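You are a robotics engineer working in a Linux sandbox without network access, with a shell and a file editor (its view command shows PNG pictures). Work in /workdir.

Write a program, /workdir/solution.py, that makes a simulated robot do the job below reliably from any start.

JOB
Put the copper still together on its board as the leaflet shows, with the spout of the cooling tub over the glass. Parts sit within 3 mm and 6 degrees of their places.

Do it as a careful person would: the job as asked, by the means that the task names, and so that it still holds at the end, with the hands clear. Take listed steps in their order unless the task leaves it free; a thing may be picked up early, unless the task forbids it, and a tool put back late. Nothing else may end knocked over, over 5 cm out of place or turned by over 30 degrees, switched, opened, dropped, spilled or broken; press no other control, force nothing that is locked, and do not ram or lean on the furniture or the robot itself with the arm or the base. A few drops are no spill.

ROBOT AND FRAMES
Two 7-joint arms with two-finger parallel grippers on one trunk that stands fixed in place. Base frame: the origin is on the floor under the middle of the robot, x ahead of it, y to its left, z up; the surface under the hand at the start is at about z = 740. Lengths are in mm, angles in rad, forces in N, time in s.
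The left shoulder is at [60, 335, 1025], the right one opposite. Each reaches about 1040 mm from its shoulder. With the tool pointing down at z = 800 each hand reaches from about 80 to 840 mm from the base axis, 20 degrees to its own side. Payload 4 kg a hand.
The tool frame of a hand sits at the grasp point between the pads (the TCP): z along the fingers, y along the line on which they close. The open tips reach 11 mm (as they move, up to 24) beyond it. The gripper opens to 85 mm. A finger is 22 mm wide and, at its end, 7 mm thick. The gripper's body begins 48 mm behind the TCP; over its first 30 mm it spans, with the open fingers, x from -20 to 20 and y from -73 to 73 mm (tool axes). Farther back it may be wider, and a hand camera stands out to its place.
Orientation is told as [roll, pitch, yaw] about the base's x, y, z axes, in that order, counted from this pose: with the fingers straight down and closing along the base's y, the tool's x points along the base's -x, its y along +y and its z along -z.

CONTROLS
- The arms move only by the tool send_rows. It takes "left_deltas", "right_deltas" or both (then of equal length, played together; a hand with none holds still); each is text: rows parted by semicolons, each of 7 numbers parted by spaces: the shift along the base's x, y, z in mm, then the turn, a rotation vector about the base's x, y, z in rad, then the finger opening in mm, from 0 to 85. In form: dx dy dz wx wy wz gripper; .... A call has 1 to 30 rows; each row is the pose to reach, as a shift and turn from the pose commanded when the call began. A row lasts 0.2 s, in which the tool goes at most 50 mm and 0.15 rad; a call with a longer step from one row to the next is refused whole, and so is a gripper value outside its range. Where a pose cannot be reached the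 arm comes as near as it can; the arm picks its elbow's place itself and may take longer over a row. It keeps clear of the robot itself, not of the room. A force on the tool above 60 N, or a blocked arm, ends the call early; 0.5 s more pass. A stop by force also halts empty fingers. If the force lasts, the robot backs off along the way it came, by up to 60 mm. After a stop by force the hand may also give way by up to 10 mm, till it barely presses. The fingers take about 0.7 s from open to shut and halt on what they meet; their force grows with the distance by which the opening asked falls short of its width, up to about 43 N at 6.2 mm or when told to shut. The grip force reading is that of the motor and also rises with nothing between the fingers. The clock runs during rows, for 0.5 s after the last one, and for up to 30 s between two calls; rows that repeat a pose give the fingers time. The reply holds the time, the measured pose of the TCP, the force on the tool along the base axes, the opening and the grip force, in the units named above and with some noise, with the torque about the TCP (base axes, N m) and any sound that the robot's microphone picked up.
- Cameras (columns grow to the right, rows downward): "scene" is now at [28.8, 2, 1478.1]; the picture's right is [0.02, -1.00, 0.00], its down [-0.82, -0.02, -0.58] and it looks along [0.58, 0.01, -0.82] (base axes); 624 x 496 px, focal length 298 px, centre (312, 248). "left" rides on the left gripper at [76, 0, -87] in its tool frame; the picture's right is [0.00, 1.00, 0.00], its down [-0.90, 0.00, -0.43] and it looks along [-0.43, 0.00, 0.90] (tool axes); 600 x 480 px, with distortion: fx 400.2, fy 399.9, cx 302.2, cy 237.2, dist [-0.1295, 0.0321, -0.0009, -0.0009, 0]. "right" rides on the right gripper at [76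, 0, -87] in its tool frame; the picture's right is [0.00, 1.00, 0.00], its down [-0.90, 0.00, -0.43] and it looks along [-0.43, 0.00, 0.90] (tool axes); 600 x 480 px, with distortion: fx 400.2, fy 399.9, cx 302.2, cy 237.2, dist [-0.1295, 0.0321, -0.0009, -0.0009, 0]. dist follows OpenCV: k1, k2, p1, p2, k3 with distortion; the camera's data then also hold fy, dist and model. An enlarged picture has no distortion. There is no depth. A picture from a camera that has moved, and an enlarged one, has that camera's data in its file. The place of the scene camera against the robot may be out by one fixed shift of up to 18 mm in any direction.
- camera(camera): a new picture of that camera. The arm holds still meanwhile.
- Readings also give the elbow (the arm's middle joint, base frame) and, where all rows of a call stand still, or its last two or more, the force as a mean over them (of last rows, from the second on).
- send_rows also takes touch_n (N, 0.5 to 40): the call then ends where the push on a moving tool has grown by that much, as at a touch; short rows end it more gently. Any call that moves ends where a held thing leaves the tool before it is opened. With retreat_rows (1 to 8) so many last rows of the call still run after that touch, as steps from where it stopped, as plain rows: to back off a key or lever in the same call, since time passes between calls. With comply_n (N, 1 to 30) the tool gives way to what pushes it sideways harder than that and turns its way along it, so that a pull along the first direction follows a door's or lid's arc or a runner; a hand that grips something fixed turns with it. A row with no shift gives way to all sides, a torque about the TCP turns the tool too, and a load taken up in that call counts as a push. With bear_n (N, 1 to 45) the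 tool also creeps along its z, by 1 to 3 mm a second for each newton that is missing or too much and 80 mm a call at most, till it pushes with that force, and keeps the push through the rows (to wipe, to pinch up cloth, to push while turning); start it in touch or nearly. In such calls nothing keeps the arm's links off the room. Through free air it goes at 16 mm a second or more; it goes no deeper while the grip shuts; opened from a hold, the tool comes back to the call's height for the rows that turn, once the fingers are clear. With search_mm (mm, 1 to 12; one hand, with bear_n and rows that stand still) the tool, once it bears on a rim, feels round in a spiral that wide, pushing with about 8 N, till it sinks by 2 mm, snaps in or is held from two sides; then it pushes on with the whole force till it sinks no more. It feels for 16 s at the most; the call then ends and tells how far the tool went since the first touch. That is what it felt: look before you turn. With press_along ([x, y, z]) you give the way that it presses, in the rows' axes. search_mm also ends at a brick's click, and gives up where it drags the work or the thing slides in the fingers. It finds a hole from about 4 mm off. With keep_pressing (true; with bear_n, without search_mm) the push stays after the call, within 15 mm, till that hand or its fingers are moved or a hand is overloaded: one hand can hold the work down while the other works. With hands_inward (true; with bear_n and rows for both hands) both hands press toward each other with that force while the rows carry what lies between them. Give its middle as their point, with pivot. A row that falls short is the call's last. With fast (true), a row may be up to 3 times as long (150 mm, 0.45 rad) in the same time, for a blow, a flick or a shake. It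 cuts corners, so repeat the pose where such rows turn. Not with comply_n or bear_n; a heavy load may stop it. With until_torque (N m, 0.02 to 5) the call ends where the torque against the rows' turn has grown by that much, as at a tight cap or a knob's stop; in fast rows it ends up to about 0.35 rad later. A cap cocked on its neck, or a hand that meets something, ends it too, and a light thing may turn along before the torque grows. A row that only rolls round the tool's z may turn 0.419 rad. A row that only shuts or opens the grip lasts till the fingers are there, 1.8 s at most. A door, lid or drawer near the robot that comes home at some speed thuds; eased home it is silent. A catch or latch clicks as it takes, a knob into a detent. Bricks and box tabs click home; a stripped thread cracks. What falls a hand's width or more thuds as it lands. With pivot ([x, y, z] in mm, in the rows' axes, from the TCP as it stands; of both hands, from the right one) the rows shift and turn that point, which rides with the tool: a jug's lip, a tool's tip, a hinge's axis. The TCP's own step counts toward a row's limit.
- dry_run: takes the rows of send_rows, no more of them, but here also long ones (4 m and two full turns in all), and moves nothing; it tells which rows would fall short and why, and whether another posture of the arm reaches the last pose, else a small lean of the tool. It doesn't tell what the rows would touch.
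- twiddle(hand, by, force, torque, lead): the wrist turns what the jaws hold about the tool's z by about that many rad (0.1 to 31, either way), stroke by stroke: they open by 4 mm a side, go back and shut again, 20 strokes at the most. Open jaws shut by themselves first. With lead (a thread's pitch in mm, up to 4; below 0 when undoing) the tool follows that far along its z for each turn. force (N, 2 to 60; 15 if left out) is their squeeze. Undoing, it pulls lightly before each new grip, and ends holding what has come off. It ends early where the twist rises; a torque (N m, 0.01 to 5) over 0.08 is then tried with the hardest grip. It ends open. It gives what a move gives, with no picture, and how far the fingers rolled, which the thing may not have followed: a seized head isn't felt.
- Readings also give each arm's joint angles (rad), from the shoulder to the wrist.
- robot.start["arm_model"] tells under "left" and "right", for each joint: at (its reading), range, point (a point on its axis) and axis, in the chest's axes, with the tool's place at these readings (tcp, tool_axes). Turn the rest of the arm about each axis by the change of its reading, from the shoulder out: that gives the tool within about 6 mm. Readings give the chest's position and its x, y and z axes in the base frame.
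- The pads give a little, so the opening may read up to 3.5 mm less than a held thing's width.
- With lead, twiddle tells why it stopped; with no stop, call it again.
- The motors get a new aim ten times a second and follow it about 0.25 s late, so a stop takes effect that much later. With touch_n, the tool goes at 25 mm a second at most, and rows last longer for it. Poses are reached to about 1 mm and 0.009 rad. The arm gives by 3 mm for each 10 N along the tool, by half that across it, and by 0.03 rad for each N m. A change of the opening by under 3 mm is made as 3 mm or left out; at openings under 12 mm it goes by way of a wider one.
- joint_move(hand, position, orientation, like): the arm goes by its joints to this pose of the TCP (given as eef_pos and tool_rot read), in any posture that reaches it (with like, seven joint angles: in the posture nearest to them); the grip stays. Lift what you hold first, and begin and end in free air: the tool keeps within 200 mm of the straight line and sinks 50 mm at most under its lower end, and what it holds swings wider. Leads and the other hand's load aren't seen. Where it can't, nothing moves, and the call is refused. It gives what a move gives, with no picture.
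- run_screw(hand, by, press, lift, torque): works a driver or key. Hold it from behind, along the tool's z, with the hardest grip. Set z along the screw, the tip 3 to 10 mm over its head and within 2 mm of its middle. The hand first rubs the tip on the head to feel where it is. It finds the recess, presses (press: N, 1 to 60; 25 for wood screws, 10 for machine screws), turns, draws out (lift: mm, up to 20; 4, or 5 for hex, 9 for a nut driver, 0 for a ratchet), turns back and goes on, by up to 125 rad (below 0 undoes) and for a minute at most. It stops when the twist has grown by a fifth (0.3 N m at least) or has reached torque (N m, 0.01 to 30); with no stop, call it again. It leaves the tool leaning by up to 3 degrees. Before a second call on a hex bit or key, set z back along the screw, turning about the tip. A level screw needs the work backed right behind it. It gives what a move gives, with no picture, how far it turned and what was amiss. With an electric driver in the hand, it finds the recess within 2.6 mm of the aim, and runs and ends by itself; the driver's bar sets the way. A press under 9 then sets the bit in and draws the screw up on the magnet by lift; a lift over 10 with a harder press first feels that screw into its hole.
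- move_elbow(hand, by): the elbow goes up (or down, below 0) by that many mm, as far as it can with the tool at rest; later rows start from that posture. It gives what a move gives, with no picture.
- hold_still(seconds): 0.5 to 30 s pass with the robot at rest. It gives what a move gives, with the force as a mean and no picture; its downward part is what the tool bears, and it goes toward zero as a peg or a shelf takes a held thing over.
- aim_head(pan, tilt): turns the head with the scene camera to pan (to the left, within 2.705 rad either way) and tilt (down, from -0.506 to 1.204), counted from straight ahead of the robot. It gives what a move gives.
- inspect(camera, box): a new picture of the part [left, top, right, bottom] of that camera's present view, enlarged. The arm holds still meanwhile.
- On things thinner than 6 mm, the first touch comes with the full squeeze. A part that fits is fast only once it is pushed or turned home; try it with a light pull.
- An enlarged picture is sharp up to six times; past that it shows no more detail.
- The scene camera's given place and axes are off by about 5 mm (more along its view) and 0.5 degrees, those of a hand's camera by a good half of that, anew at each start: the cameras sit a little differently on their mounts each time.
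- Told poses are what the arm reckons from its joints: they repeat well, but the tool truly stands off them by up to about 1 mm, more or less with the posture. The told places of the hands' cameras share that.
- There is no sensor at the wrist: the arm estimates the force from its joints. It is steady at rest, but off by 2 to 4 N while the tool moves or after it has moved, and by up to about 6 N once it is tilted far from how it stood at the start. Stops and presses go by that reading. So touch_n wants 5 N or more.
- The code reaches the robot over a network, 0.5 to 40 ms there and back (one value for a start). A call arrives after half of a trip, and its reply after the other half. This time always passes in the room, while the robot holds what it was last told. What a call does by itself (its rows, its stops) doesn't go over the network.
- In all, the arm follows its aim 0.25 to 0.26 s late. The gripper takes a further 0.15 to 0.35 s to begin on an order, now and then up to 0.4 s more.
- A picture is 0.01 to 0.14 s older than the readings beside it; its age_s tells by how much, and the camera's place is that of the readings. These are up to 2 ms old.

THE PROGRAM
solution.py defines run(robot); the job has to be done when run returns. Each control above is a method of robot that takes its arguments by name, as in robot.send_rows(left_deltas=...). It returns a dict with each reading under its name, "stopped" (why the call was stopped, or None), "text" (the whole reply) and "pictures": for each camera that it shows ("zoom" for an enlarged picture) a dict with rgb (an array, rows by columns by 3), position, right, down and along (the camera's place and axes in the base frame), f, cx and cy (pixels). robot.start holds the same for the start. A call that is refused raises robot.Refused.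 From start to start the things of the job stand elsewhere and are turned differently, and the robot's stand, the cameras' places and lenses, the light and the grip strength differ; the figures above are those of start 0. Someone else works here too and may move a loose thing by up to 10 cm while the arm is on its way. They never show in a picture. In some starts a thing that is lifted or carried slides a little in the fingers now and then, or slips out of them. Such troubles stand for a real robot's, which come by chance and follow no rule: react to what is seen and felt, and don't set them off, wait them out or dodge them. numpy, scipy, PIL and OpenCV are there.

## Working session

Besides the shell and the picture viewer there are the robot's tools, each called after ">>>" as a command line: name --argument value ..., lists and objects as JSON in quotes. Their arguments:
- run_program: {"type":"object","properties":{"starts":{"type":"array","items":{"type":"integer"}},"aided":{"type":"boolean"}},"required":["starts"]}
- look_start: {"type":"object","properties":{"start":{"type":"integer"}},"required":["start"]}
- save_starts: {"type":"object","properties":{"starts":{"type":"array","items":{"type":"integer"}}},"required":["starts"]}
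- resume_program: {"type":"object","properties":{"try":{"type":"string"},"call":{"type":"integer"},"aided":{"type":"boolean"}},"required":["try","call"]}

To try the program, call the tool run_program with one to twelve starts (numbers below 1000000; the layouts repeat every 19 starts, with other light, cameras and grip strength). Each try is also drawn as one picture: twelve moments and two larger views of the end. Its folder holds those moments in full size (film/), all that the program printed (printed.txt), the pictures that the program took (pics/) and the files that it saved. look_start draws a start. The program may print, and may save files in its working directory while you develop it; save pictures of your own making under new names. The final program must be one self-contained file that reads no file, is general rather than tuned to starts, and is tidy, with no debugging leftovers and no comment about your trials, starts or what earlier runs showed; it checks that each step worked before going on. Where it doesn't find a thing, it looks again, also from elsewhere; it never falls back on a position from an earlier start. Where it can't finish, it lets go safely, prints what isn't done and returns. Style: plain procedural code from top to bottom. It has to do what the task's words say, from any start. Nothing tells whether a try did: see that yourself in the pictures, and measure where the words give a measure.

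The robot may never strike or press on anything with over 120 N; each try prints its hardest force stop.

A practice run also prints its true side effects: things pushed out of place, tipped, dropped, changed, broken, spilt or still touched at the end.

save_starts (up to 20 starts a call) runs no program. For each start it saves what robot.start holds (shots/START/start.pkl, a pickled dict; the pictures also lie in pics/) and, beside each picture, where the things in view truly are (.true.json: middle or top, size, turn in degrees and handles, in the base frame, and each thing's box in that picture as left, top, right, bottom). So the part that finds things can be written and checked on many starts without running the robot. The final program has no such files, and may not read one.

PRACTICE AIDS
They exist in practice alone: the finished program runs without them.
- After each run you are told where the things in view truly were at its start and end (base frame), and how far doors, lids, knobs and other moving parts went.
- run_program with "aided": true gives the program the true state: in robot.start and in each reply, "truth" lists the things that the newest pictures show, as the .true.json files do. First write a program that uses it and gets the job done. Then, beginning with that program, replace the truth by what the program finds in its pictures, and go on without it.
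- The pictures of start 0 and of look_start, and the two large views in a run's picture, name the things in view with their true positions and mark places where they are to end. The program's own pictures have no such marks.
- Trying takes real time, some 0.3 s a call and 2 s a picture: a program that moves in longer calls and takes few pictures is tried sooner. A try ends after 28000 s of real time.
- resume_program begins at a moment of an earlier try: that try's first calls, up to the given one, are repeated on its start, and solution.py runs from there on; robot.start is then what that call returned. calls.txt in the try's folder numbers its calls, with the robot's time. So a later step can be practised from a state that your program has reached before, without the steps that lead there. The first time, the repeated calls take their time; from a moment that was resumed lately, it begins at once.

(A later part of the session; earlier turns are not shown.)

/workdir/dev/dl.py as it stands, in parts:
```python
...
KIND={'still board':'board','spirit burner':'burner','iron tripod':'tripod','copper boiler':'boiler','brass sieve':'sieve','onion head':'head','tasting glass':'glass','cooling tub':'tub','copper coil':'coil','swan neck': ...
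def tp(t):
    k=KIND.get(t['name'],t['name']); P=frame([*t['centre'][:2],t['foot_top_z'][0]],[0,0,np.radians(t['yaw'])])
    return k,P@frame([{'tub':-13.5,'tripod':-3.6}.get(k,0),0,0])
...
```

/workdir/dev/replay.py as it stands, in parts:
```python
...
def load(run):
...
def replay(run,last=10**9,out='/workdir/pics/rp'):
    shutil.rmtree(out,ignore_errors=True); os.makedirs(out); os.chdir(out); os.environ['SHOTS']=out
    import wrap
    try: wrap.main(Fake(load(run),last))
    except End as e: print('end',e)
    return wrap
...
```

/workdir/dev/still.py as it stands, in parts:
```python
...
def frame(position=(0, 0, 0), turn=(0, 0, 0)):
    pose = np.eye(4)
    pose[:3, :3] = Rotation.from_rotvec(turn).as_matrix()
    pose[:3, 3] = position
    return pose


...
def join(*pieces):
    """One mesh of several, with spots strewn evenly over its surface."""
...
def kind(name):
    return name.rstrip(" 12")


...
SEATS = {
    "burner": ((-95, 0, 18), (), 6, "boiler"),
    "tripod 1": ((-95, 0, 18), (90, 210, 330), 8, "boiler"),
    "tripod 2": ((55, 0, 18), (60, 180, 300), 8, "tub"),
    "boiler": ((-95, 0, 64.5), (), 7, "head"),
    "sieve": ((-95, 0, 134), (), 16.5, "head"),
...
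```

```bash
cd /workdir; cat src/a_geometry.py
```

```text
"""Puts the copper still together on its board, step by step as the leaflet shows.

Every part is known as a small mesh. The meshes are matched to the colours and edges in the pictures to find
the parts on the table, in the fingers and on the still. Lengths are in mm, angles in rad.
"""
from functools import lru_cache

import cv2
import numpy as np
from numpy.linalg import inv, norm
from scipy.optimize import least_squares
from scipy.spatial import KDTree
from scipy.spatial.transform import Rotation, Slerp

TABLE = 740.0
UP = np.array([0.0, 0.0, 1.0])
TURN = 2 * np.pi
COPPER, BRASS, WOOD, IRON, WHITE, STEEL, GLASS, GREEN = range(8)


# ---------------------------------------------------------------- poses and meshes

def frame(position=(0, 0, 0), turn=(0, 0, 0)):
    pose = np.eye(4)
    pose[:3, :3] = Rotation.from_rotvec(turn).as_matrix()
    pose[:3, 3] = position
    return pose


def spin(angle):
    return frame(turn=(0, 0, angle))


def raised(pose, by):
    return frame(by * UP) @ pose


def place(pose, points):
    return np.asarray(points) @ np.swapaxes(pose[..., :3, :3], -1, -2) + pose[..., :3, 3]


def unit(vectors):
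    return vectors / (norm(vectors, axis=-1, keepdims=True) + 1e-12)


def gap(a, b):
    """The distance and the angle between two poses."""
    return norm(a[:3, 3] - b[:3, 3]), Rotation.from_matrix(a[:3, :3].T @ b[:3, :3]).magnitude()


def tilt(poses, axis=UP):
    return np.arccos(np.clip(poses[..., :3, 2] @ axis, -1, 1))


def turned(pose, degrees):
    """The pose turned about the vertical through its origin by each of these angles."""
    return np.array([frame(pose[:3, 3]) @ spin(a) @ frame(-pose[:3, 3]) @ pose for a in np.radians(degrees)])


def between(a, b, share):
    change = inv(a) @ b
    return a @ frame(share * change[:3, 3], share * Rotation.from_matrix(change[:3, :3]).as_rotvec())


def skin(rings, stuff):
    """The surface over a stack of closed rings: quads, and edges with the two quads beside each."""
    m, n = rings.shape[:2]
    at = np.arange(m * n).reshape(m, n)
    beside = np.roll(at, -1, 1)
    quads = np.stack([at[:-1], beside[:-1], beside[1:], at[1:]], -1).reshape(-1, 4)
    face = at[:-1]
    edges = np.vstack([np.stack([at, beside], -1).reshape(-1, 2), np.stack([at[:-1], at[1:]], -1).reshape(-1, 2)])
    sides = np.vstack([np.stack([np.vstack([face[:1], face]), np.vstack([face, face[-1:]])], -1).reshape(-1, 2),
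                       np.stack([face, np.roll(face, 1, 1)], -1).reshape(-1, 2)])
    points = rings.reshape(-1, 3)
    corner = points[quads]
    normals = unit(np.cross(corner[:, 2] - corner[:, 0], corner[:, 3] - corner[:, 1]))
    sharp = (np.sum(normals[sides[:, 0]] * normals[sides[:, 1]], 1) < 0.8) | (sides[:, 0] == sides[:, 1])
    return dict(points=points, quads=quads, normals=normals, edges=edges, sides=sides, sharp=sharp,
                stuff=np.full(len(quads), stuff))


def lathe(profile, stuff, at=(0, 0, 0)):
    r, z = np.array(profile, float).T
    a = np.linspace(0, TURN, 48 if r.max() > 13 else 24, endpoint=False)
    return skin(np.stack([np.outer(r, np.cos(a)), np.outer(r, np.sin(a)), np.outer(z, a * 0 + 1)], -1) + at, stuff)


def tube(path, radius, stuff, side=(0, 1, 0)):
    path = np.array(path, float)
    ahead = unit(np.gradient(path, axis=0))
    u = unit(np.cross(side, ahead))
    a = np.linspace(0, TURN, 16, endpoint=False)[:, None]
    return skin(path[:, None] + radius * (np.cos(a) * u[:, None] + np.sin(a) * np.cross(ahead, u)[:, None]), stuff)


def block(layers, stuff):
    """A body of rectangular sections, each given as (x0, x1, y0, y1, z), from the bottom up."""
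    rings = np.array([[(x0, y0, z), (x1, y0, z), (x1, y1, z), (x0, y1, z)] for x0, x1, y0, y1, z in layers], float)
    lids = np.repeat(rings.mean(1, keepdims=True), 4, 1)
    return skin(np.concatenate([lids[:1], rings, lids[-1:]]), stuff)


def box(x0, x1, y0, y1, z0, z1, stuff):
    return block([(x0, x1, y0, y1, z0), (x0, x1, y0, y1, z1)], stuff)


def bent(path, radius):
    path = np.array(path, float)
    t = np.linspace(0, 1, 7)[:, None]
    bends = [b + radius * ((1 - t) ** 2 * unit(a - b) + t ** 2 * unit(c - b))
             for a, b, c in zip(path, path[1:], path[2:])]
    return np.vstack([path[:1], *bends, path[-1:]])


def mouth(outer, inner, chamfer, top, floor):
    return [(outer, top), (inner + chamfer, top), (inner, top - chamfer), (inner, floor)]


def moved(mesh, pose):
    return dict(mesh, points=place(pose, mesh["points"]), normals=mesh["normals"] @ pose[:3, :3].T)


def join(*pieces):
    """One mesh of several, with spots strewn evenly over its surface."""
    mesh = {key: np.concatenate([piece[key] for piece in pieces]) for key in ("points", "normals", "sharp", "stuff")}
    for key, counted in (("quads", "points"), ("edges", "points"), ("sides", "quads")):
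        starts = np.cumsum([0] + [len(piece[counted]) for piece in pieces])
        mesh[key] = np.concatenate([piece[key] + start for piece, start in zip(pieces, starts)])
    a, b, c, d = np.moveaxis(mesh["points"][mesh["quads"]], 1, 0)
    area = np.cumsum(norm(np.cross(c - a, d - b), axis=1) / 2)
    chance = np.random.default_rng(0)
    k = chance.permutation(np.searchsorted(area, np.arange(0.5, area[-1], min(5.0, area[-1] / 1500))))
    u, v = chance.random((2, len(k), 1))
    mesh["spots"] = (1 - u) * ((1 - v) * a[k] + v * d[k]) + u * ((1 - v) * b[k] + v * c[k])
    mesh["spot_quads"] = k
    low, high = mesh["points"].min(0), mesh["points"].max(0)
    mesh["middle"] = (low + high) / 2
    mesh["radius"] = norm(mesh["points"] - mesh["middle"], axis=1).max()
    return mesh


def corners(mesh, pose):
    return place(pose, mesh["points"])


def lying(mesh, pose):
    """The mesh in this pose's attitude, with its middle over the origin and its lowest point at height 0."""
    return frame(-np.r_[place(pose, mesh["middle"])[:2], corners(mesh, pose)[:, 2].min()]) @ pose


def plug(x, z):
    return lathe([(0, 0), (4.6, 0), (6.1, 1.5), (6.1, 12.3), (9.25, 12.3), (9.25, 17), (0, 17)], BRASS, (x, 0, z))


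def trio(x, first):
    return [(x + 52 * np.cos(a), 52 * np.sin(a), 0) for a in np.radians(first + np.array([0, 120, 240]))]


WINDING = np.array([(29.1 * np.cos(a), 29.1 * np.sin(a), 8.6 + 2.057 * a) for a in np.linspace(0, 4 * TURN, 81)]
                   + [(21.8, 12.3, 62.5), (7.7, 8.9, 67.9), (0, 0, 76)])
# What tells how an otherwise round part is turned.
MARKS = {
    "tripod": join(*[lathe([(0, 0), (3.2, 0), (4.4, 1.2), (4.4, 50.2), (3.4, 51.2), (0, 51.2)], IRON, at)
                     for at in trio(0, 0)]),
    "tub": join(tube(bent([(44, 0, 19.4), (73, 0, 16.7), (73, 0, 6.3)], 6), 3.2, BRASS)),
    "coil": join(tube(WINDING[-6:], 4.5, COPPER, UP))}
DIAL = join(lathe([(1.45, 28), (0, 28.1)], IRON),
            *[moved(box(inner, outer, -0.33, 0.33, 28, 28.05, IRON), spin(np.radians(degrees)))
              for inner, outer, degrees in [(1.5, 8.8, 166)] + [(9.7, 12.4, tick) for tick in range(-30, 211, 24)]])
MESHES = {
    "board": join(
        box(-164.6, 164.6, -67.6, 67.6, 0, 18, WOOD),
        *[lathe([(9.9, 18)] + mouth(9.9, 5.1, 2.3, 26, 18), BRASS, at) for at in trio(-95, 90) + trio(55, 60)],
        lathe([(27.4, 18)] + mouth(27.4, 23.8, 1.6, 24, 18), BRASS, (-95, 0, 0)),
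        lathe([(20.4, 18)] + mouth(20.4, 17, 1.6, 23, 18), BRASS, (133, 0, 0))),
    "burner": join(
        lathe([(0, 0), (21.5, 0), (23, 1.5), (23, 18.9), (19.5, 22.4), (7, 25.1), (7, 30), (0, 30)], BRASS),
        lathe([(3.5, 30), (3.5, 35), (2.5, 36), (0, 36)], WHITE)),
    "tripod": join(lathe([(42.1, 41.6), (49.1, 41.6)] + mouth(49.1, 42.1, 1.8, 53.5, 41.6), IRON), MARKS["tripod"]),
    "boiler": join(
        lathe([(0, 0), (39.8, 0), (41.3, 1.5), (41.3, 7), (47.5, 7), (55.4, 20), (55.8, 38.5), (52.9, 44.4),
               (29, 66.7)] + mouth(29, 25.4, 1.6, 86, 69.5) + [(20.8, 69.5), (20.8, 65), (0, 10)], COPPER)),
    "sieve": join(
        lathe([(0, 0), (23.6, 0), (24.6, 1), (24.6, 3.6), (3, 3.6), (3, 23.7), (6.5, 23.7), (6.5, 36.6), (5.5, 37.6),
               (0, 37.6)], BRASS)),
    "head": join(
        lathe([(0, 0), (23.2, 0), (24.7, 1.5), (24.7, 10), (29.2, 10), (37.1, 21.7), (37.3, 33), (34.8, 38.7),
               (12, 57.3)] + mouth(12, 6.7, 2.1, 74, 58) + [(0, 58)], COPPER)),
    "glass": join(lathe([(0, 0), (16, 0), (20, 43.6), (18, 43.6), (14.5, 7), (0, 7)], GLASS)),
    "tub": join(
        lathe([(0, 0), (39.9, 0), (41.4, 1.5), (41.4, 7), (44.5, 7), (48, 80), (49.1, 81), (49.1, 81.6), (45, 81.6),
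               (41.2, 12.2), (0, 12.2)], COPPER), MARKS["tub"]),
    "coil": join(
        lathe([(0, 0), (38.8, 0), (40.3, 1.5), (40.3, 3.8), (0, 3.8)], COPPER), tube(WINDING, 4.5, COPPER, UP),
        lathe([(5, 76), (12, 84)] + mouth(12, 6.75, 2.1, 103.8, 88) + [(0, 88)], COPPER)),
    "neck": join(
        tube(bent([(-75, 0, 50.6), (-75, 0, 82.9), (75, 0, 58.1), (75, 0, 17)], 17), 5.75, COPPER),
        plug(-75, 33.6), plug(75, 0),
        lathe([(0, 77), (7.9, 77)] + mouth(7.9, 3.5, 2, 100.4, 86) + [(0, 86)], BRASS, (-49, 0, 0))),
    "thermometer": join(
        lathe([(0, 0), (1.5, 0), (3, 2), (3, 13), (8, 13), (15, 16), (15, 27), (14, 28)], STEEL),
        lathe([(14, 28), (0, 28)], WHITE)),
    "thermometer rest": join(
        box(-25, 25, -25, 25, 0, 4.8, WHITE), lathe([(15, 4.8)] + mouth(15, 3.7, 1, 18.2, 4.8), WHITE)),
    "pipe rest": join(
        box(-95, 95, -24, 24, 0, 6, WHITE),
        *[lathe([(14, 6)] + mouth(14, 6.6, 1.5, top, top - 12), WHITE, (x, 0, 0)) for x, top in ((-75, 54), (75, 20))]),
    "leaflet": join(block([(-210, 210, -96, -94, 0), (-210, 210, 55, 57, 265)], WHITE),
                    box(-210, 210, -93, 96, 0, 1.5, WHITE)),
    "bottle": join(
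        lathe([(0, 0), (40, 0), (40, 160), (33, 190), (19, 225), (14, 255), (14, 300), (0, 300)], GREEN)),
}


def tip(width):
    """How far the fingertips reach beyond the TCP at this opening."""
    return np.sqrt(57.15 ** 2 - (width / 2 - 5.5) ** 2) - 32.6


@lru_cache(None)
def fingers(closed, opened):
    """The room that the fingers take up between two openings, in the tool's frame."""
    a, b, end, far = closed / 2, opened / 2, tip(closed), tip(opened)
    layers = [(20, 8, 68, far - 105), (20, 8, max(b + 31, 64), far - 85), (20, a, b + 31, end - 47),
              (20, a, b + 20, end - 38), (11.5, a, b + 14, end - 37), (11.5, a, b + 7.5, end)]
    return join(block([(-x, x, near, out, z) for x, near, out, z in layers], IRON),
                block([(-x, x, -out, -near, z) for x, near, out, z in layers], IRON))


def fouls(points, width):
    """Whether any of these points, in the tool's frame, is in the way of a hand that closes to this width."""
    x, y, z = np.abs(points[..., 0]), np.abs(points[..., 1]) - width / 2, points[..., 2]
    in_finger = (z < tip(width) + 2.5) & (x < np.where(z > tip(width) - 35, 12.5, 22)) & (y > 1.5) & (y < 45)
    return (in_finger | (z < -42) & (x < 24) & (y < 60) | (z < -72)).any(-1)


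HAND = join(lathe([(0, -350), (47, -350), (47, -125), (40, -120), (39, -78), (0, -78)], IRON),
            box(35, 98, -17, 17, -116, -78, IRON), box(-56, -30, -16, 16, -120, -78, IRON),
            box(35, 82, -51, 51, -176, -127, IRON), box(-21, 21, -43, 43, -80, -46, IRON))
```

```bash
cd /workdir; cat src/b_vision.py
```

```text
# ---------------------------------------------------------------- matching meshes to pictures

mounts = {name: np.eye(4) for name in ("scene", "left", "right")}
greys = {}
table = {}


def told_pose(picture):
    pose = frame(picture["position"])
    pose[:3, :3] = Rotation.from_matrix(np.c_[picture["right"], picture["down"], picture["along"]]).as_matrix()
    return pose


def slopes(smooth):
    """The products xx, xy and yy of the picture's slopes, summed over its brightness and its colours."""
    tensor = np.zeros_like(smooth)
    for mix in ((1 / 3, 1 / 3, 1 / 3), (1.2, -1.2, 0), (0.4, 0.4, -0.8)):
        tone = cv2.transform(np.log(smooth + 25), np.float32([mix]))
        gx, gy = cv2.Sobel(tone, -1, 1, 0, scale=1 / 8), cv2.Sobel(tone, -1, 0, 1, scale=1 / 8)
        for k, (a, b) in enumerate(((gx, gx), (gx, gy), (gy, gy))):
            tensor[..., k] += a * b
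    return tensor


def make_view(picture, camera, blockers=(), scale=1.0):
    """What the matching needs of an undistorted picture; blockers are (mesh, pose) that may hide things in it."""
    rgb = np.asarray(picture["rgb"], np.float32)
    if scale < 1:
        rgb = cv2.resize(rgb, None, fx=scale, fy=scale, interpolation=cv2.INTER_AREA)
    rgb = cv2.GaussianBlur(rgb, (0, 0), 0.9)
    tensor = slopes(rgb)
    return dict(camera=camera, told=told_pose(picture), f=picture["f"] * scale, size=np.array(rgb.shape[1::-1]),
                centre=np.array([picture["cx"], picture["cy"]]) * scale - 0.5, level=np.log(rgb + 6),
                tensor=tensor, grain=float(np.sqrt(np.median(tensor[..., 0] + tensor[..., 2]))),
                blockers=list(blockers), picture=picture)


def eye(view):
    return view["told"] @ mounts[view["camera"]]


def pixels(view, local):
    return view["centre"] + view["f"] * local[..., :2] / np.maximum(local[..., 2:], 1.0)


def within(view, at, border=3):
    inside = (at > border) & (at < view["size"] - 1 - border)
    return inside[..., 0] & inside[..., 1]


def sample(image, at):
    return cv2.remap(image, np.float32(at), None, cv2.INTER_LINEAR)


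def facing(mesh, pose):
    """Which quads face a camera, the mesh's pose being given in that camera's frame."""
    return np.sum(mesh["normals"] * (inv(pose)[:3, 3] - mesh["points"][mesh["quads"][:, 0]]), 1) > 0


def hidden(local, solids):
    """Which of these points, in a camera's frame, lie behind one of the (mesh, pose in that frame)."""
    ray = local[:, :2] / local[:, 2:]
    out = np.zeros(len(local), bool)
    for mesh, pose in solids:
        middle = place(pose, mesh["middle"])
        if norm(np.cross(unit(local), middle), axis=1).min() > mesh["radius"]:
            continue
        corner = place(pose, mesh["points"])[mesh["quads"]]
        flat = corner[..., :2] / np.maximum(corner[..., 2:], 1.0)
        low, high = flat.min(1), flat.max(1)
        keep = np.flatnonzero(facing(mesh, pose) & (corner[..., 2].min(1) > 5)
                              & (high > ray.min(0)).all(1) & (low < ray.max(0)).all(1))
        low, high = low[keep], high[keep]
        i, k = np.nonzero((ray[:, :1] > low[:, 0]) & (ray[:, :1] < high[:, 0])
                          & (ray[:, 1:] > low[:, 1]) & (ray[:, 1:] < high[:, 1]))
        k = keep[k]
        a = flat[k] - ray[i, None]
        b = np.roll(a, -1, 1)
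        inside = (a[..., 0] * b[..., 1] - a[..., 1] * b[..., 0] < 1e-12).all(1)
        normal = mesh["normals"][k] @ pose[:3, :3].T
        share = np.sum(normal * corner[k, 0], 1) / np.minimum(np.sum(normal * local[i], 1), -1e-9)
        out[i[inside & ((1 - share) * local[i, 2] > 1.0)]] = True
    return out


def shown(points, mesh, pose, view, others, framed):
    """Which of these points of the mesh the view shows; unless framed, they may lie beyond its border."""
    to_eye = inv(eye(view))
    local = place(to_eye @ pose, points)
    keep = (local[:, 2] > 20) & (within(view, pixels(view, local)) | (not framed))
    if keep.any():
        solids = [(mesh, pose), *others, *view["blockers"]] if framed else [(mesh, pose)]
        keep[keep] = ~hidden(local[keep], [(m, to_eye @ p) for m, p in solids])
    return keep


def outline(mesh, pose, view, others=(), count=500, framed=True):
    """Points on the edges of the mesh that this view shows, with their tangents, in the mesh's frame."""
    local = inv(eye(view)) @ pose
    front = facing(mesh, local)[mesh["sides"]]
    ends = mesh["points"][mesh["edges"][(front[:, 0] != front[:, 1]) | (mesh["sharp"] & front.any(1))]]
    flat = pixels(view, place(local, ends))
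    length = np.clip(norm(flat[:, 1] - flat[:, 0], axis=1), 1e-6, 900)
    if framed:
        length *= (flat.max(1) > 0).all(1) & (flat.min(1) < view["size"]).all(1)
    total = np.cumsum(length)
    marks = np.arange(0.5, total[-1], max(2.0, total[-1] / count))
    k = np.searchsorted(total, marks)
    points = ends[k, 0] + ((total[k] - marks) / length[k])[:, None] * (ends[k, 1] - ends[k, 0])
    keep = shown(points, mesh, pose, view, others, framed)
    return points[keep], unit(ends[k, 1] - ends[k, 0])[keep]


def surface(mesh, pose, view, others=(), count=400, framed=True):
    """Spots of the mesh that this view shows, evenly spread in the picture, and what they are made of."""
    spots, quads = mesh["spots"][:3 * count], mesh["spot_quads"][:3 * count]
    frontal = np.sum(mesh["normals"][quads] * unit((inv(pose) @ eye(view))[:3, 3] - spots), 1)
    keep = frontal > np.linspace(0.05, 1, len(spots))
    keep[keep] = shown(spots[keep], mesh, pose, view, others, framed)
    return spots[keep], mesh["stuff"][quads[keep]]


def across(view, local, points, tangents):
    """The pixels of outline points and the unit normals of the outline there."""
    at = pixels(view, place(local, points))
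    along = unit(pixels(view, place(local, points + 0.1 * tangents)) - at)
    return at, np.stack([-along[:, 1], along[:, 0]], 1)


def strength(view, at, normal):
    """The slope of the picture along these normals, and from 0 to 1 how clear an edge that is."""
    xx, xy, yy = np.moveaxis(sample(view["tensor"], at), -1, 0)
    nx, ny = np.moveaxis(normal.astype(np.float32), -1, 0)
    square = nx * nx * xx + 2 * nx * ny * xy + ny * ny * yy
    slope = np.sqrt(np.maximum(square - 3 * (xx + yy - square), 0))
    return slope, slope ** 2 / (slope ** 2 + (2.0 * view["grain"] + 1e-4) ** 2) * (0.6 + 0.4 * slope / (slope + 0.04))


def edges_near(view, at, normal, span):
    """For each outline point the offsets of the four best edges along its normal, and their weights."""
    steps = np.arange(-span - 1, span + 2.0)
    slope, clear = strength(view, at[:, None] + steps[:, None] * normal[:, None], normal[:, None])
    before, here, after = slope[:, :-2], slope[:, 1:-1], slope[:, 2:]
    weight = clear[:, 1:-1] * ((here > before) & (here >= after))
    offset = steps[1:-1] + 0.5 * (after - before) / np.maximum(2 * here - before - after, 1e-9)
    best = np.argsort(-weight, 1)[:, :4]
    weight = np.take_along_axis(weight, best, 1)
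    return np.take_along_axis(offset, best, 1) * (weight > 0), weight


def fit(mesh, pose, views, slack, others=(), spans=(8, 4, 3), about=None):
    """Draws the pose onto the edges in the views, held back by the six slacks along and about a frame's axes."""
    about = pose if about is None else about
    offset, stiffness, change = inv(about) @ pose, (np.array(slack) + 1e-6) ** -2, np.zeros(6)
    for span in spans:
        rows, offsets, weights = [], [], []
        for view in views:
            points, tangents = outline(mesh, pose, view, others)
            if len(points) < 8:
                continue
            to_eye = inv(eye(view)) @ pose
            at, normal = across(view, to_eye, points, tangents)
            local = place(to_eye, points)
            pull = np.c_[normal, -np.sum(normal * local[:, :2], 1) / local[:, 2]] * view["f"] / local[:, 2:]
            pull = pull @ (to_eye @ inv(offset))[:3, :3]
            rows.append(np.c_[pull, np.cross(place(offset, points), pull)])
            found, weight = edges_near(view, at, normal, span)
            offsets.append(found)
            weights.append(weight)
        if not rows:
            break
        rows, offsets, weights = np.vstack(rows), np.vstack(offsets), np.vstack(weights)
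        step = np.zeros(6)
        for width in np.geomspace(span / 2, max(0.8, span / 5), 8):
            miss = offsets - (rows @ step)[:, None]
            trust = weights * np.exp(-0.5 * (miss / width) ** 2)
            trust /= (trust.sum(1, keepdims=True) + 0.15) * (3 * width) ** 2
            step += np.linalg.solve(rows.T @ (rows * trust.sum(1, keepdims=True)) + np.diag(stiffness),
                                    rows.T @ (trust * miss).sum(1) - (change + step) * stiffness)
        change += step
        pose = about @ frame(change[:3], change[3:]) @ offset
    return pose


def grid(low, high, step):
    return np.stack(np.meshgrid(np.arange(low[0], high[0], step), np.arange(low[1], high[1], step), [TABLE],
                                indexing="ij"), -1)[:, :, 0]


def on_table(spots, border=0):
    return (np.abs(place(inv(table["pose"]), spots)[..., :2]) < table["half"] - border).all(-1)


def table_spots(step):
    spots = grid((50, -1000), (1200, 1000), step)
    return spots[on_table(spots)]


def learn_table(view):
    """The rectangle of the table top, from where the view shows its grey."""
    spots = grid((50, -1000), (1200, 1000), 4)
    at = pixels(view, place(inv(eye(view)), spots))
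    red, light, blue = np.moveaxis(sample(view["level"], at) - greys[view["camera"]], -1, 0)
    bare = within(view, at) & (np.hypot(red - light, light - blue) < 0.11) & (light > -0.4) & (light < 0.3)
    bare = cv2.morphologyEx(bare.astype(np.uint8), cv2.MORPH_OPEN, np.ones((7, 7), np.uint8))
    labels = cv2.connectedComponents(cv2.dilate(bare, np.ones((5, 5), np.uint8)))[1] * bare
    top = labels == 1 + np.argmax(np.bincount(labels.ravel(), minlength=2)[1:])
    middle, size, angle = cv2.minAreaRect(spots[top, :2].astype(np.float32))
    table.update(pose=frame((*middle, TABLE), (0, 0, np.radians(angle))), half=np.array(size) / 2)


def learn_grey(views):
    """The colour that the table has in this camera: the commonest one where the table should be."""
    levels = []
    for view in views:
        at = pixels(view, place(inv(eye(view)), grid((280, -480), (800, 480), 8)))
        levels.append(sample(view["level"], at)[within(view, at)])
    levels = np.vstack(levels)
    levels = levels[levels[:, 0] - levels[:, 2] <= np.percentile(levels[:, 0] - levels[:, 2], 25) + 0.2]
    greys[views[0]["camera"]] = np.median(levels, 0)


def ramp(values, low, high):
    return np.clip((values - low) / (high - low), 0, 1)


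def suits(level):
    """For each stuff and each pixel, from 0 to 255, how well these colours, taken against the table's, suit it."""
    red, light, blue = np.moveaxis(level, -1, 0)
    warm, yellow = red - light, light - blue
    hue, vivid = np.degrees(np.arctan2(yellow, warm)), np.hypot(warm, yellow)
    dull, metal = 255 * ramp(vivid, 0.3, 0.18), 255 * ramp(vivid, 0.12, 0.25)
    green = cv2.GaussianBlur(yellow - 1.2 * warm, (0, 0), 1.5)
    return np.uint8([
        metal * ramp(hue, 15, 25) * ramp(hue, 56, 48),
        metal * ramp(hue, 57, 64) * ramp(hue, 98, 88),
        metal * ramp(hue, 45, 50) * ramp(hue, 70, 62),
        dull * ramp(light, -0.3, -0.5),
        dull * ramp(light, 0.1, 0.3),
        dull * ramp(light, -0.9, -0.6),
        dull * ramp(green, 0.015, 0.045) * ramp(light, 0.55, 0.4) * ramp(light, -0.6, -0.4),
        255 * ramp(light, -0.3, -0.6) * ramp(green, 0.12, 0.25) * ramp(warm, 0.1, 0)])


def tints(view):
    if "tints" not in view:
        view["tints"] = np.hstack([suits(band - greys[view["camera"]]) for band in np.array_split(view["level"], 4)])
    return view["tints"]


def unexplained(view, others):
    """The tints without those that the known things account for."""
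    layers = tints(view).copy()
    for mesh, pose in others:
        local = inv(eye(view)) @ pose
        corner = place(local, mesh["points"])[mesh["quads"]]
        keep = facing(mesh, local) & (corner[..., 2].min(1) > 20)
        for quad, stuff in zip(np.round(pixels(view, corner[keep])).astype(np.int32), mesh["stuff"][keep]):
            cv2.fillConvexPoly(layers[stuff], quad, 0)
    return layers


def tint_at(layers, at, stuff):
    _, height, width = layers.shape
    x, y = (at[..., 0] + 0.5).astype(np.int32), (at[..., 1] + 0.5).astype(np.int32)
    inside = (x >= 0) & (x < width) & (y >= 0) & (y < height)
    return layers.take(((stuff * height + y) * width + x) * inside) * inside / np.float32(255)


def shifted_pixels(view, pose, points, shifts):
    """The pixels of the points (rows) under each shift (columns) of their pose."""
    to_eye = inv(eye(view))
    x, y, z = np.float32(place(to_eye @ pose, points).T)[:, :, None] + np.float32(to_eye[:3, :3] @ shifts.T)[:, None]
    scale = float(view["f"]) / np.maximum(z, 1)
    return cv2.merge([x * scale + float(view["centre"][0]), y * scale + float(view["centre"][1])])


def edge_scores(mesh, pose, view, shifts, others=(), framed=True):
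    """How well the mesh's edges lie on the picture's, for each shift of the pose."""
    points, tangents = outline(mesh, pose, view, others, 200, framed)
    if len(points) < 12:
        return np.zeros(len(shifts))
    normal = across(view, inv(eye(view)) @ pose, points, tangents)[1][:, None]
    return np.concatenate([strength(view, shifted_pixels(view, pose, points, some), normal)[1].mean(0)
                           for some in np.array_split(shifts, len(shifts) // 2000 + 1)])


def near_outlines(view, at, solids, near):
    """Which of these pixels lie close to the outline of one of the (mesh, pose)."""
    lines = [np.full((1, 2), -99.0)]
    for k, (mesh, pose) in enumerate(solids):
        points = outline(mesh, pose, view, solids[:k] + solids[k + 1:], 1500)[0]
        lines.append(pixels(view, place(inv(eye(view)) @ pose, points)))
    return KDTree(np.vstack(lines)).query(at, distance_upper_bound=near)[0] < near


def score_in(views, mesh, pose, others, per_mm=2.5, strict=False):
    """From 0 to 1, how well the edges in the views bear out the mesh at this pose.

    A strict score leaves out the edges that the other things would make there anyway.
    """
    total, count = 0.0, 30 if strict else 10
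    for view in views:
        view = rescaled(view, place(pose, mesh["middle"]), per_mm)
        points, tangents = outline(mesh, pose, view, others)
        if len(points) >= 8:
            at, normal = across(view, inv(eye(view)) @ pose, points, tangents)
            offsets, weights = edges_near(view, at, normal, 3)
            hits = (weights * np.exp(-0.5 * (offsets / 1.2) ** 2)).max(1)
            hits = hits[~near_outlines(view, at, others, 4)] if strict else hits
            total, count = total + hits.sum(), count + len(hits)
    return total / count


def colour_in(view, mesh, pose, others):
    """How well the colours bear out the mesh at this pose, and the share of it that the view shows."""
    spots, stuff = surface(mesh, pose, view, others)
    if len(spots) < 5:
        return 0.0, 0.0
    colour = tint_at(tints(view), pixels(view, place(inv(eye(view)) @ pose, spots)), stuff).mean()
    return colour, len(spots) / len(surface(mesh, pose, view, framed=False)[0])


def rescaled(view, middle, per_mm):
    """The view at no more than so many pixels per mm at that point."""
    now = view["f"] / max(place(inv(eye(view)), middle)[2], 60)
    scale = 2 ** (np.round(2 * np.log2(per_mm / now)) / 2)
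    if scale >= 1:
        return view
    if scale not in view:
        view[scale] = make_view(view["picture"], view["camera"], view["blockers"], scale)
    return view[scale]


def shifts_within(reach, step=1.2, axes=np.eye(3)[:2]):
    marks = np.arange(-np.ceil(reach / step), np.ceil(reach / step) + 1) * step
    return np.stack(np.meshgrid(*[marks] * len(axes)), -1).reshape(-1, len(axes)) @ axes


def home_in(mesh, guesses, shifts, views, others, slack, about=None, per_mm=1.2):
    """The pose that suits the views best, starting from the best of the guesses under any of the shifts."""
    middle = place(guesses[0], mesh["middle"])
    coarse, fine = ([rescaled(view, middle, scale) for view in views] for scale in (per_mm, 4.0))
    scores = np.array([sum(edge_scores(mesh, guess, view, shifts, others) for view in coarse) for guess in guesses])
    scores = (scores + 1e-6) * (1 - 0.1 * norm(shifts, axis=1) / (norm(shifts, axis=1).max() + 1))
    k, j = np.unravel_index(np.argmax(scores), scores.shape)
    pose = frame(shifts[j]) @ guesses[k]
    for scaled, spans in ((coarse, (4, 3)), (fine, (5, 3, 3))):
        pose = fit(mesh, pose, scaled, slack, others, spans,
                   frame(place(pose, mesh["middle"])) if about is None else about)
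    return pose


def search(mesh, attitudes, spots, step, view, others, loose=False, strict=False):
    """The likeliest (score, pose) of the mesh in these attitudes at these spots, a step apart, the best first.

    A loose search lets the height and the tilt follow the picture as well; a strict one discounts known edges.
    """
    spots = spots[within(view, pixels(view, place(inv(eye(view)), spots + mesh["middle"][2] * UP)))]
    if not len(spots):
        return []
    coarse = rescaled(view, spots.mean(0), 1.7 / step)
    layers = unexplained(coarse, others)
    if strict:
        known = near_outlines(coarse, np.indices(coarse["size"]).T, others, 2.5)
        coarse = dict(coarse, tensor=coarse["tensor"] * ~known[..., None])
    way = eye(view)[:3, 3] - spots.mean(0)
    width = int(2 * mesh["radius"] * coarse["f"] / norm(way)) + 3
    at = pixels(coarse, place(inv(eye(view)), spots + mesh["middle"][2] * UP))
    busy = np.uint8(255) * (coarse["tensor"][..., 0] + coarse["tensor"][..., 2] > (3 * coarse["grain"]) ** 2)
    shares = np.array([cv2.blur(layer, (width, width)) for layer in (*layers, busy)])
    plenty = [(tint_at(shares, at, stuff) > 0.03) & (tint_at(shares, at, 8) > 2 / width) for stuff in range(8)]
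    found = []
    for attitude in attitudes:
        frontal = mesh["normals"][mesh["spot_quads"][:600]] @ attitude[:3, :3].T @ unit(way)
        chosen = np.flatnonzero(frontal > np.linspace(0.1, 1, 600))[:80]
        stuff = mesh["stuff"][mesh["spot_quads"][chosen]]
        left = spots[plenty[np.bincount(stuff).argmax()]]
        total = np.zeros(len(left))
        for first, last, least in ((0, 4, 0.2), (4, 16, 0.35), (16, 80, 0.45)):
            if len(left) and first < len(chosen):
                at = shifted_pixels(coarse, attitude, mesh["spots"][chosen[first:last]], left)
                total = total + tint_at(layers, at, stuff[first:last, None]).sum(0)
                keep = total > least * len(chosen[:last])
                left, total = left[keep], total[keep]
        cells = np.floor(left[:, :2] / (0.25 * norm(way))) @ [1, 1000]
        for number in np.unique(cells):
            near, colour = left[cells == number], total[cells == number] / len(chosen)
            middle = near[np.argmax(colour)]
            scores = colour * edge_scores(mesh, frame(middle) @ attitude, coarse, near - middle, framed=False)
            found.append((scores.max(), frame(near[np.argmax(scores)]) @ attitude))
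    tried, fitted = [], []
    for _, pose in sorted(found, key=lambda item: -item[0]):
        if len(tried) < 6 + 10 * loose and not any(np.less(gap(pose, other), (4 * step, 0.3)).all() for other in tried):
            tried.append(pose)
            level = frame(place(pose, mesh["middle"]))
            slack = np.array([step, step, 4 * loose, 0.06 * loose, 0.06 * loose, 0.05])
            pose = fit(mesh, pose, [coarse], 2 * slack, others, (4, 3), level)
            fine = rescaled(view, level[:3, 3], 3.4 / step)
            pose = fit(mesh, pose, [fine], slack, others, (4, 3), level)
            colour, share = colour_in(fine, mesh, pose, others)
            edges = score_in([view], mesh, pose, others, 3.4 / step, strict)
            fitted.append((edges * colour * min(1.0, 1.5 * share), pose))
    return sorted(fitted, key=lambda item: -item[0])
```

```bash
cd /workdir; ls runs | cut -c1-3 | uniq -c | tr '\n' ' '; echo; python - <<'E'
import sys; sys.path.insert(0,'dev')
import replay
rec=replay.load('027_start70')
print(len(rec)); print(rec[0][2]['truth'][:3])
E
grep -v "^  #" runs/026_start88/log.txt | grep -E "mounts|inhand|still|off|PUT" | cut -c1-230 | tail -42
```

```text
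      1 002       1 003       1 004       1 005       1 006       1 007       1 008       1 009       2 010       4 011      12 012       1 013       1 014       1 015       6 016      12 017       6 018       2 019       4 020       6 021       6 022       6 023       2 024       6 025       6 026       3 027       6 028       6 029 
581
[{'name': 'still board', 'centre': [404.0, 39.0, 753.0], 'size': [330.0, 136.0, 26.0], 'yaw': -88.0, 'tilt': 0, 'foot_top_z': [740.0, 766.0]}, {'name': 'spirit burner', 'centre': [433.0, 401.0, 758.0], 'size': [46.0, 46.0, 36.0], 'yaw': -36.0, 'tilt': 0, 'foot_top_z': [740.0, 776.0]}, {'name': 'iron tripod', 'centre': [304.0, 344.0, 767.0], 'size': [106.0, 99.0, 54.0], 'yaw': 2.0, 'tilt': 0, 'foot_top_z': [740.0, 794.0]}]
#225 still 0.54 change ([-0.5, -0.2, 0.0], [0.0, -0.0, 0.1]) ([-1.1, 1.9, -0.0], 1.0)
#233 PUT sieve
#235 examine sieve True 1 views [0.47, 0.47] ([515.7, 169.2, 874.0], [-0.0, 0.0, -3.5]) ([-1.3, -0.8, 1.0], 145.0) off ([0.5, 0.5, 0.0], [0.0, 0.0, 89.7])
#243 examine head True 2 views [0.58, 0.58, 0.61, 0.61, 0.61] ([661.6, 56.3, 740.0], [-0.0, 0.0, -0.2]) ([-0.4, 1.3, -0.0], -9.0) off 
#259 inhand head 0.68 change ([0.4, 0.5, -0.2], [0.5, -0.1, 0.2]) ([-0.7, -1.0, -0.1], -9.0)
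#264 inhand head 0.62 change ([-0.1, 0.0, 0.3], [0.1, 0.1, 0.1]) ([-1.6, -1.3, 0.3], -9.0)
#266 still 0.54 change ([0.1, -0.3, -0.0], [-0.0, -0.0, -0.0]) ([-1.4, 1.7, -0.0], 1.0)
#274 PUT head
#276 examine head True 1 views [0.6, 0.6] ([515.4, 169.3, 880.5], [-0.0, -0.0, 11.2]) ([-1.6, -0.7, 0.5], -10.0) off ([0.2, 0.4, 0.0], [0.0, -0.0, 104.5])
#282 examine glass True 1 views [0.55, 0.55] ([476.1, -375.4, 740.0], [0.0, 0.0, 0.4]) ([-0.9, -0.4, 0.0], -81.0) off 
#297 inhand glass 0.52 change ([0.4, -0.5, -0.5], [-0.2, -0.1, 0.0]) ([-0.9, -1.4, 0.8], -81.0)
#301 inhand glass 0.56 change ([-0.5, -0.1, 0.2], [0.4, -0.1, 0.0]) ([0.4, -2.3, 0.5], -80.0)
#303 still 0.55 change ([2.2, 1.0, -0.0], [-0.0, -0.0, -0.2]) ([-0.6, -0.5, -0.0], 1.0)
#311 PUT glass
#313 examine glass True 1 views [0.65, 0.65] ([502.7, -60.0, 758.0], [-0.0, 0.0, 42.2]) ([0.7, -1.0, 0.0], -80.0) off ([-0.3, 0.3, -0.0], [0.0, -0.0, 135.6])
#317 examine tub True 1 views [0.72, 0.72] ([606.8, -396.6, 740.0], [-0.0, 0.0, 82.7]) ([-0.5, -0.2, 0.0], -0.0) off 
#332 inhand tub 0.69 change ([-0.6, -0.8, -1.6], [-1.0, 0.7, 0.7]) ([-0.5, -0.1, 2.1], -3.0)
#337 inhand tub 0.70 change ([-0.1, -0.1, 0.2], [0.2, -0.0, -1.5]) ([0.1, -0.7, 2.1], -0.0)
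#339 still 0.54 change ([-0.8, 0.1, 0.0], [-0.0, -0.0, 0.3]) ([-0.4, 0.2, -0.0], 1.0)
#347 PUT tub
#357 examine tub True 3 views [0.72, 0.72, 0.65, 0.65, 0.65, 0.61, 0.61, 0.61, 0.61] ([507.6, 19.2, 804.5], [-0.0, 0.0, -92.8]) ([-0.1, -0.3, 1.5], 0.0) off ([-0.9, -0.0, -0.0], [-0.0, 0.0, 0.3])
#370 examine coil True 3 views [0.57, 0.57, 0.6, 0.55, 0.51, 0.59, 0.49, 0.48, 0.48] ([638.9, -204.4, 740.0], [0.0, -0.0, -6.5]) ([-0.1, -0.4, 0.0], -1.0) off 
#385 inhand coil 0.70 change ([1.1, 0.7, -1.4], [-0.1, 0.6, 0.2]) ([0.3, 0.1, 1.6], -1.0)
#390 inhand coil 0.56 change ([0.3, -0.8, 0.2], [-0.0, -0.1, 0.1]) ([0.3, -0.5, 1.5], -0.0)
#392 still 0.58 change ([0.3, 0.3, -0.0], [0.0, -0.0, -0.0]) ([-0.1, -0.1, -0.0], 1.0)
#400 PUT coil
#402 examine coil True 1 views [0.47, 0.48] ([507.5, 17.9, 816.7], [0.0, 0.0, -92.8]) ([-0.5, -0.1, 0.7], 0.0) off ([0.2, -0.4, -0.0], [0.0, 0.0, 0.4])
#406 examine neck True 1 views [0.72, 0.72] ([347.6, 34.8, 748.0], [0.0, -0.0, -88.9]) ([-0.4, -1.2, 0.0], 0.0) off 
#421 inhand neck 0.78 change ([1.2, 0.4, -2.2], [0.2, 0.3, -0.1]) ([0.1, -0.3, 2.5], 0.0)
#425 inhand neck 0.72 change ([-0.0, 0.2, -0.3], [-0.1, 0.1, -0.0]) ([0.0, -1.1, 2.5], 0.0)
#427 still 0.62 change ([-1.4, -0.3, 0.0], [0.0, -0.0, -0.1]) ([-0.3, 1.4, -0.0], 1.0)
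#435 PUT neck
#437 examine neck True 1 views [0.66, 0.66] ([512.2, 93.8, 908.4], [-0.0, 0.0, -93.2]) ([0.2, -1.2, 1.4], -0.0) off ([0.5, 0.4, 0.0], [-0.0, 0.0, 0.0])
#441 examine thermometer True 1 views [0.67, 0.67] ([657.7, -50.5, 740.0], [-0.0, 0.0, 26.6]) ([-0.3, -0.5, -0.0], 1.0) off 
#460 inhand thermometer 0.72 change ([-0.5, 0.6, 0.3], [0.1, -0.1, 0.1]) ([0.6, 0.4, -0.0], -0.0)
#488 examine thermometer True 2 views [0.66, 0.66, 0.66, 0.67, 0.67] ([639.7, 4.4, 740.0], [0.0, 0.0, -34.8]) ([-0.3, 1.4, 0.0], -1.0) off 
#503 inhand thermometer 0.79 change ([-0.5, 0.8, -0.2], [1.2, -0.1, 0.0]) ([1.2, 1.8, 0.6], -1.0)
#507 inhand thermometer 0.70 change ([-0.2, 0.4, 0.2], [0.5, 0.1, -0.1]) ([0.3, -0.9, 0.3], -1.0)
#509 still 0.46 change ([-1.1, -0.4, 0.0], [-0.0, 0.0, -0.4]) ([-0.7, 2.5, -0.0], 0.0)
#517 PUT thermometer
#519 examine thermometer True 1 views [0.72, 0.72] ([514.3, 144.4, 995.8], [0.0, -0.0, -92.6]) ([0.3, -0.6, 0.8], 0.0) off ([-0.0, -0.3, 0.0], [0.0, 0.0, 1.0])
#528 PRINT The still is put together.
```

```bash
cd /workdir; export OMP_NUM_THREADS=1; cat > dev/t48.py <<'E'
import sys,glob,pickle,os; sys.path.insert(0,'/workdir/dev')
import replay
from dl import *
out={}
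for run in sorted(glob.glob('/workdir/runs/02[1-7]*')):
    if not os.path.exists(run+'/rec.pkl'): continue
    try: rec=replay.load(os.path.basename(run))
    except Exception as e: print(run,e); continue
    T={}
    for k,kw,o in rec:
        tr=o.get('truth') or []
        for t in tr:
            if t['name']!='iron tripod': T[KIND.get(t['name'],t['name'])]=t
        c=[t for t in tr if t['name']=='iron tripod']
        if len(c)==2: T['tripods']=c
    out[os.path.basename(run)]=T
pickle.dump(out,open('/workdir/dev/finals.pkl','wb'))
E
python dev/t48.py; cat > dev/t49.py <<'E'
import sys,pickle; sys.path.insert(0,'/workdir/dev')
from dl import *
F=pickle.load(open('/workdir/dev/finals.pkl','rb')); E={n:[] for n in SEATS}; Bs={n:[] for n in SEATS}
for run,T in F.items():
    if run<sys.argv[1]: continue
    B=tp(T['board'])[1]; row=[]
    for n in SEATS:
        c=T['tripods'] if kind(n)=='tripod' else [T[n]]
        Q=B@frame(SEATS[n][0]); t=min(c,key=lambda t:norm(tp(t)[1][:3,3]-Q[:3,3])); P=tp(t)[1]
        d=(P[:3,3]-Q[:3,3])[:2]
        if norm(d)<6: E[n].append(B[:2,:2].T@d); Bs[n].append(d)
        if n in('burner','boiler','head','neck','thermometer','coil'): row.append('%s %4.1f %4.1f'%(n[:4],*d))
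    print(run,'%4.0f'%T['board']['yaw'],' | '.join(row))
for n in SEATS:
    e,b=np.array(E[n]),np.array(Bs[n]); print('%-12s'%n,len(e),'board frame',e.mean(0),e.std(0),'base',b.mean(0),b.std(0),'max %.1f'%norm(e,axis=1).max())
E
python dev/t49.py 021
```

```text
021_start60   96 burn  2.1 -0.5 | boil  1.1  0.5 | head  2.1  0.5 | coil -0.3  0.3 | neck  0.9  0.9 | ther  1.8  1.6
021_start61  -88 burn  0.3  0.1 | boil  0.3  1.1 | head  1.3  0.1 | coil  0.1 -0.0 | neck -92.3 -87.0 | ther 151.4 -189.0
021_start62  -88 burn  0.3 -0.9 | boil  1.3  0.1 | head  1.3  0.1 | coil 147.1 -171.0 | neck -157.3 -21.0 | ther 120.4 -102.0
021_start63  -90 burn  0.0  1.0 | boil  0.0  1.0 | head  0.0  0.0 | coil -1.0  0.0 | neck  0.0  0.0 | ther  0.0  0.0
021_start64   90 burn  0.0  0.0 | boil  0.0 -1.0 | head 155.0 215.0 | coil 163.0 -61.0 | neck -138.0 119.0 | ther -131.0 -175.0
021_start65  -92 burn  0.7  1.1 | boil  0.7  0.1 | head  0.7 -0.9 | coil -0.1 -0.0 | neck -114.7 -83.0 | ther -25.4 -575.0
022_start66  -90 burn  0.0  0.0 | boil  2.0  0.0 | head  1.0  0.0 | coil  0.0  0.0 | neck -1.0 -1.0 | ther 169.0 -245.0
022_start67  -88 burn  0.3 -0.9 | boil  0.3  0.1 | head -0.7  0.1 | coil  0.1 -0.0 | neck -303.3 -112.0 | ther -154.6 -441.0
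022_start68  -89 burn  0.7 -1.0 | boil -0.3  0.0 | head  0.7 -1.0 | coil  1.0 -0.0 | neck 67.3 -175.0 | ther 93.2 -343.0
022_start69  -94 burn -0.6  0.2 | boil -0.6  1.2 | head -0.6  1.2 | coil  0.8  0.9 | neck -0.4  1.0 | ther -1.8  2.2
022_start70  -88 burn  0.3  0.1 | boil -0.7 -0.9 | head -0.7 -1.9 | coil  0.1 -2.0 | neck -0.3 -2.0 | ther 127.4 93.0
022_start71   91 burn  1.3 -0.0 | boil  1.3  1.0 | head  0.3  2.0 | coil -2.0  2.0 | neck  0.7  2.0 | ther -251.2 110.0
024_start72 -172 burn -0.1  0.8 | boil -0.1  0.8 | head -0.1  0.8 | coil  0.5 -0.3 | neck  0.2  0.2 | ther -0.3  0.4
024_start77   91 burn -0.7 -0.0 | boil -0.7  1.0 | head  0.3  1.0 | coil -1.0  1.0 | neck -0.3  1.0 | ther  0.8  1.0
025_start78  -88 burn -0.7  0.1 | boil -0.7  0.1 | head -0.7  0.1 | coil  0.1  1.0 | neck -0.3  0.0 | ther -2.6 -585.0
025_start79   96 burn  1.1  0.5 | boil  1.1  0.5 | head  1.1 -0.5 | coil -0.3  0.3 | neck  0.9  0.9 | ther -33.2 -252.4
025_start80  -88 burn  0.3  0.1 | boil  0.3  1.1 | head  1.3  0.1 | coil  1.1 -0.0 | neck  1.7  0.0 | ther 151.4 -189.0
025_start81  -89 burn -1.3  0.0 | boil 132.7 234.0 | head 148.7 13.0 | coil 147.0 -171.0 | neck -157.7 -21.0 | ther 119.2 -102.0
025_start82  -90 burn  0.0  0.0 | boil  1.0  0.0 | head  0.0  0.0 | coil  0.0  0.0 | neck  0.0  0.0 | ther -116.0 -307.0
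025_start83   89 burn  0.7 -0.0 | boil  0.7 -1.0 | head  0.7 -0.0 | coil -1.0 -1.0 | neck -0.7 -0.0 | ther -131.8 -174.0
026_start81  -89 burn -0.3  0.0 | boil -0.3  0.0 | head -1.3  0.0 | coil  0.0 -0.0 | neck -0.7  0.0 | ther -0.8  1.0
026_start84  -92 burn  0.7  0.1 | boil -0.3 -0.9 | head  0.7 -0.9 | coil -0.1 -2.0 | neck  0.3 -2.0 | ther  0.6 -1.0
026_start85  -90 burn  0.0  0.0 | boil  0.0  0.0 | head  0.0 -1.0 | coil  0.0  0.0 | neck  0.0 -1.0 | ther  0.0 -1.0
026_start86  -88 burn  0.3  0.1 | boil  0.3  0.1 | head  0.3 -0.9 | coil  0.1 -0.0 | neck  0.7  0.0 | ther  0.4  0.0
026_start87  -89 burn  0.7 -1.0 | boil  0.7 -1.0 | head -0.3 -1.0 | coil  0.0 -0.0 | neck  0.3  0.0 | ther  0.2  1.0
026_start88  -94 burn -0.6  0.2 | boil -0.6  1.2 | head -0.6  2.2 | coil  0.8  0.9 | neck -0.4  2.0 | ther -1.8  3.2
027_start70  -88 burn  1.3  0.1 | boil  0.3 -0.9 | head  0.3 -0.9 | coil -0.9 -1.0 | neck -0.3 -1.0 | ther -0.6 -1.0
027_start81  -89 burn -0.3 -1.0 | boil -0.3  0.0 | head -1.3 -1.0 | coil  1.0 -1.0 | neck  0.3 -1.0 | ther -0.8 -1.0
027_start86  -88 burn  1.3 -0.9 | boil  1.3  0.1 | head  0.3  1.1 | coil  0.1 -0.0 | neck  0.7  1.0 | ther  0.4  0.0
burner       29 board frame [ 0.09 -0.08] [0.54 0.77] base [ 0.26 -0.07] [0.72 0.55] max 2.1
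tripod 1     28 board frame [ 0.03 -0.11] [0.51 0.71] base [0.19 0.15] [0.67 0.51] max 1.8
tripod 2     28 board frame [-0.09  0.22] [0.73 0.72] base [ 0.2  -0.05] [0.73 0.72] max 1.7
boiler       28 board frame [-0.05  0.  ] [0.7 0.8] base [0.29 0.14] [0.72 0.72] max 2.0
sieve        27 board frame [ 0.06 -0.04] [0.84 0.71] base [0.26 0.18] [0.63 0.84] max 2.3
head         27 board frame [ 0.28 -0.15] [0.89 0.87] base [ 0.22 -0.04] [0.83 0.96] max 2.3
glass        26 board frame [-0.17  0.38] [0.66 0.82] base [0.24 0.1 ] [0.88 0.66] max 2.2
tub          26 board frame [0.06 0.34] [0.58 0.64] base [0.03 0.  ] [0.74 0.57] max 2.1
coil         26 board frame [0.23 0.31] [0.84 0.63] base [-0.03 -0.05] [0.71 0.86] max 2.9
neck         22 board frame [ 0.38 -0.06] [0.98 0.66] base [0.11 0.05] [0.63 1.06] max 2.1
thermometer  14 board frame [-0.05 -0.55] [1.26 0.88] base [-0.14  0.47] [0.95 1.23] max 3.7
```

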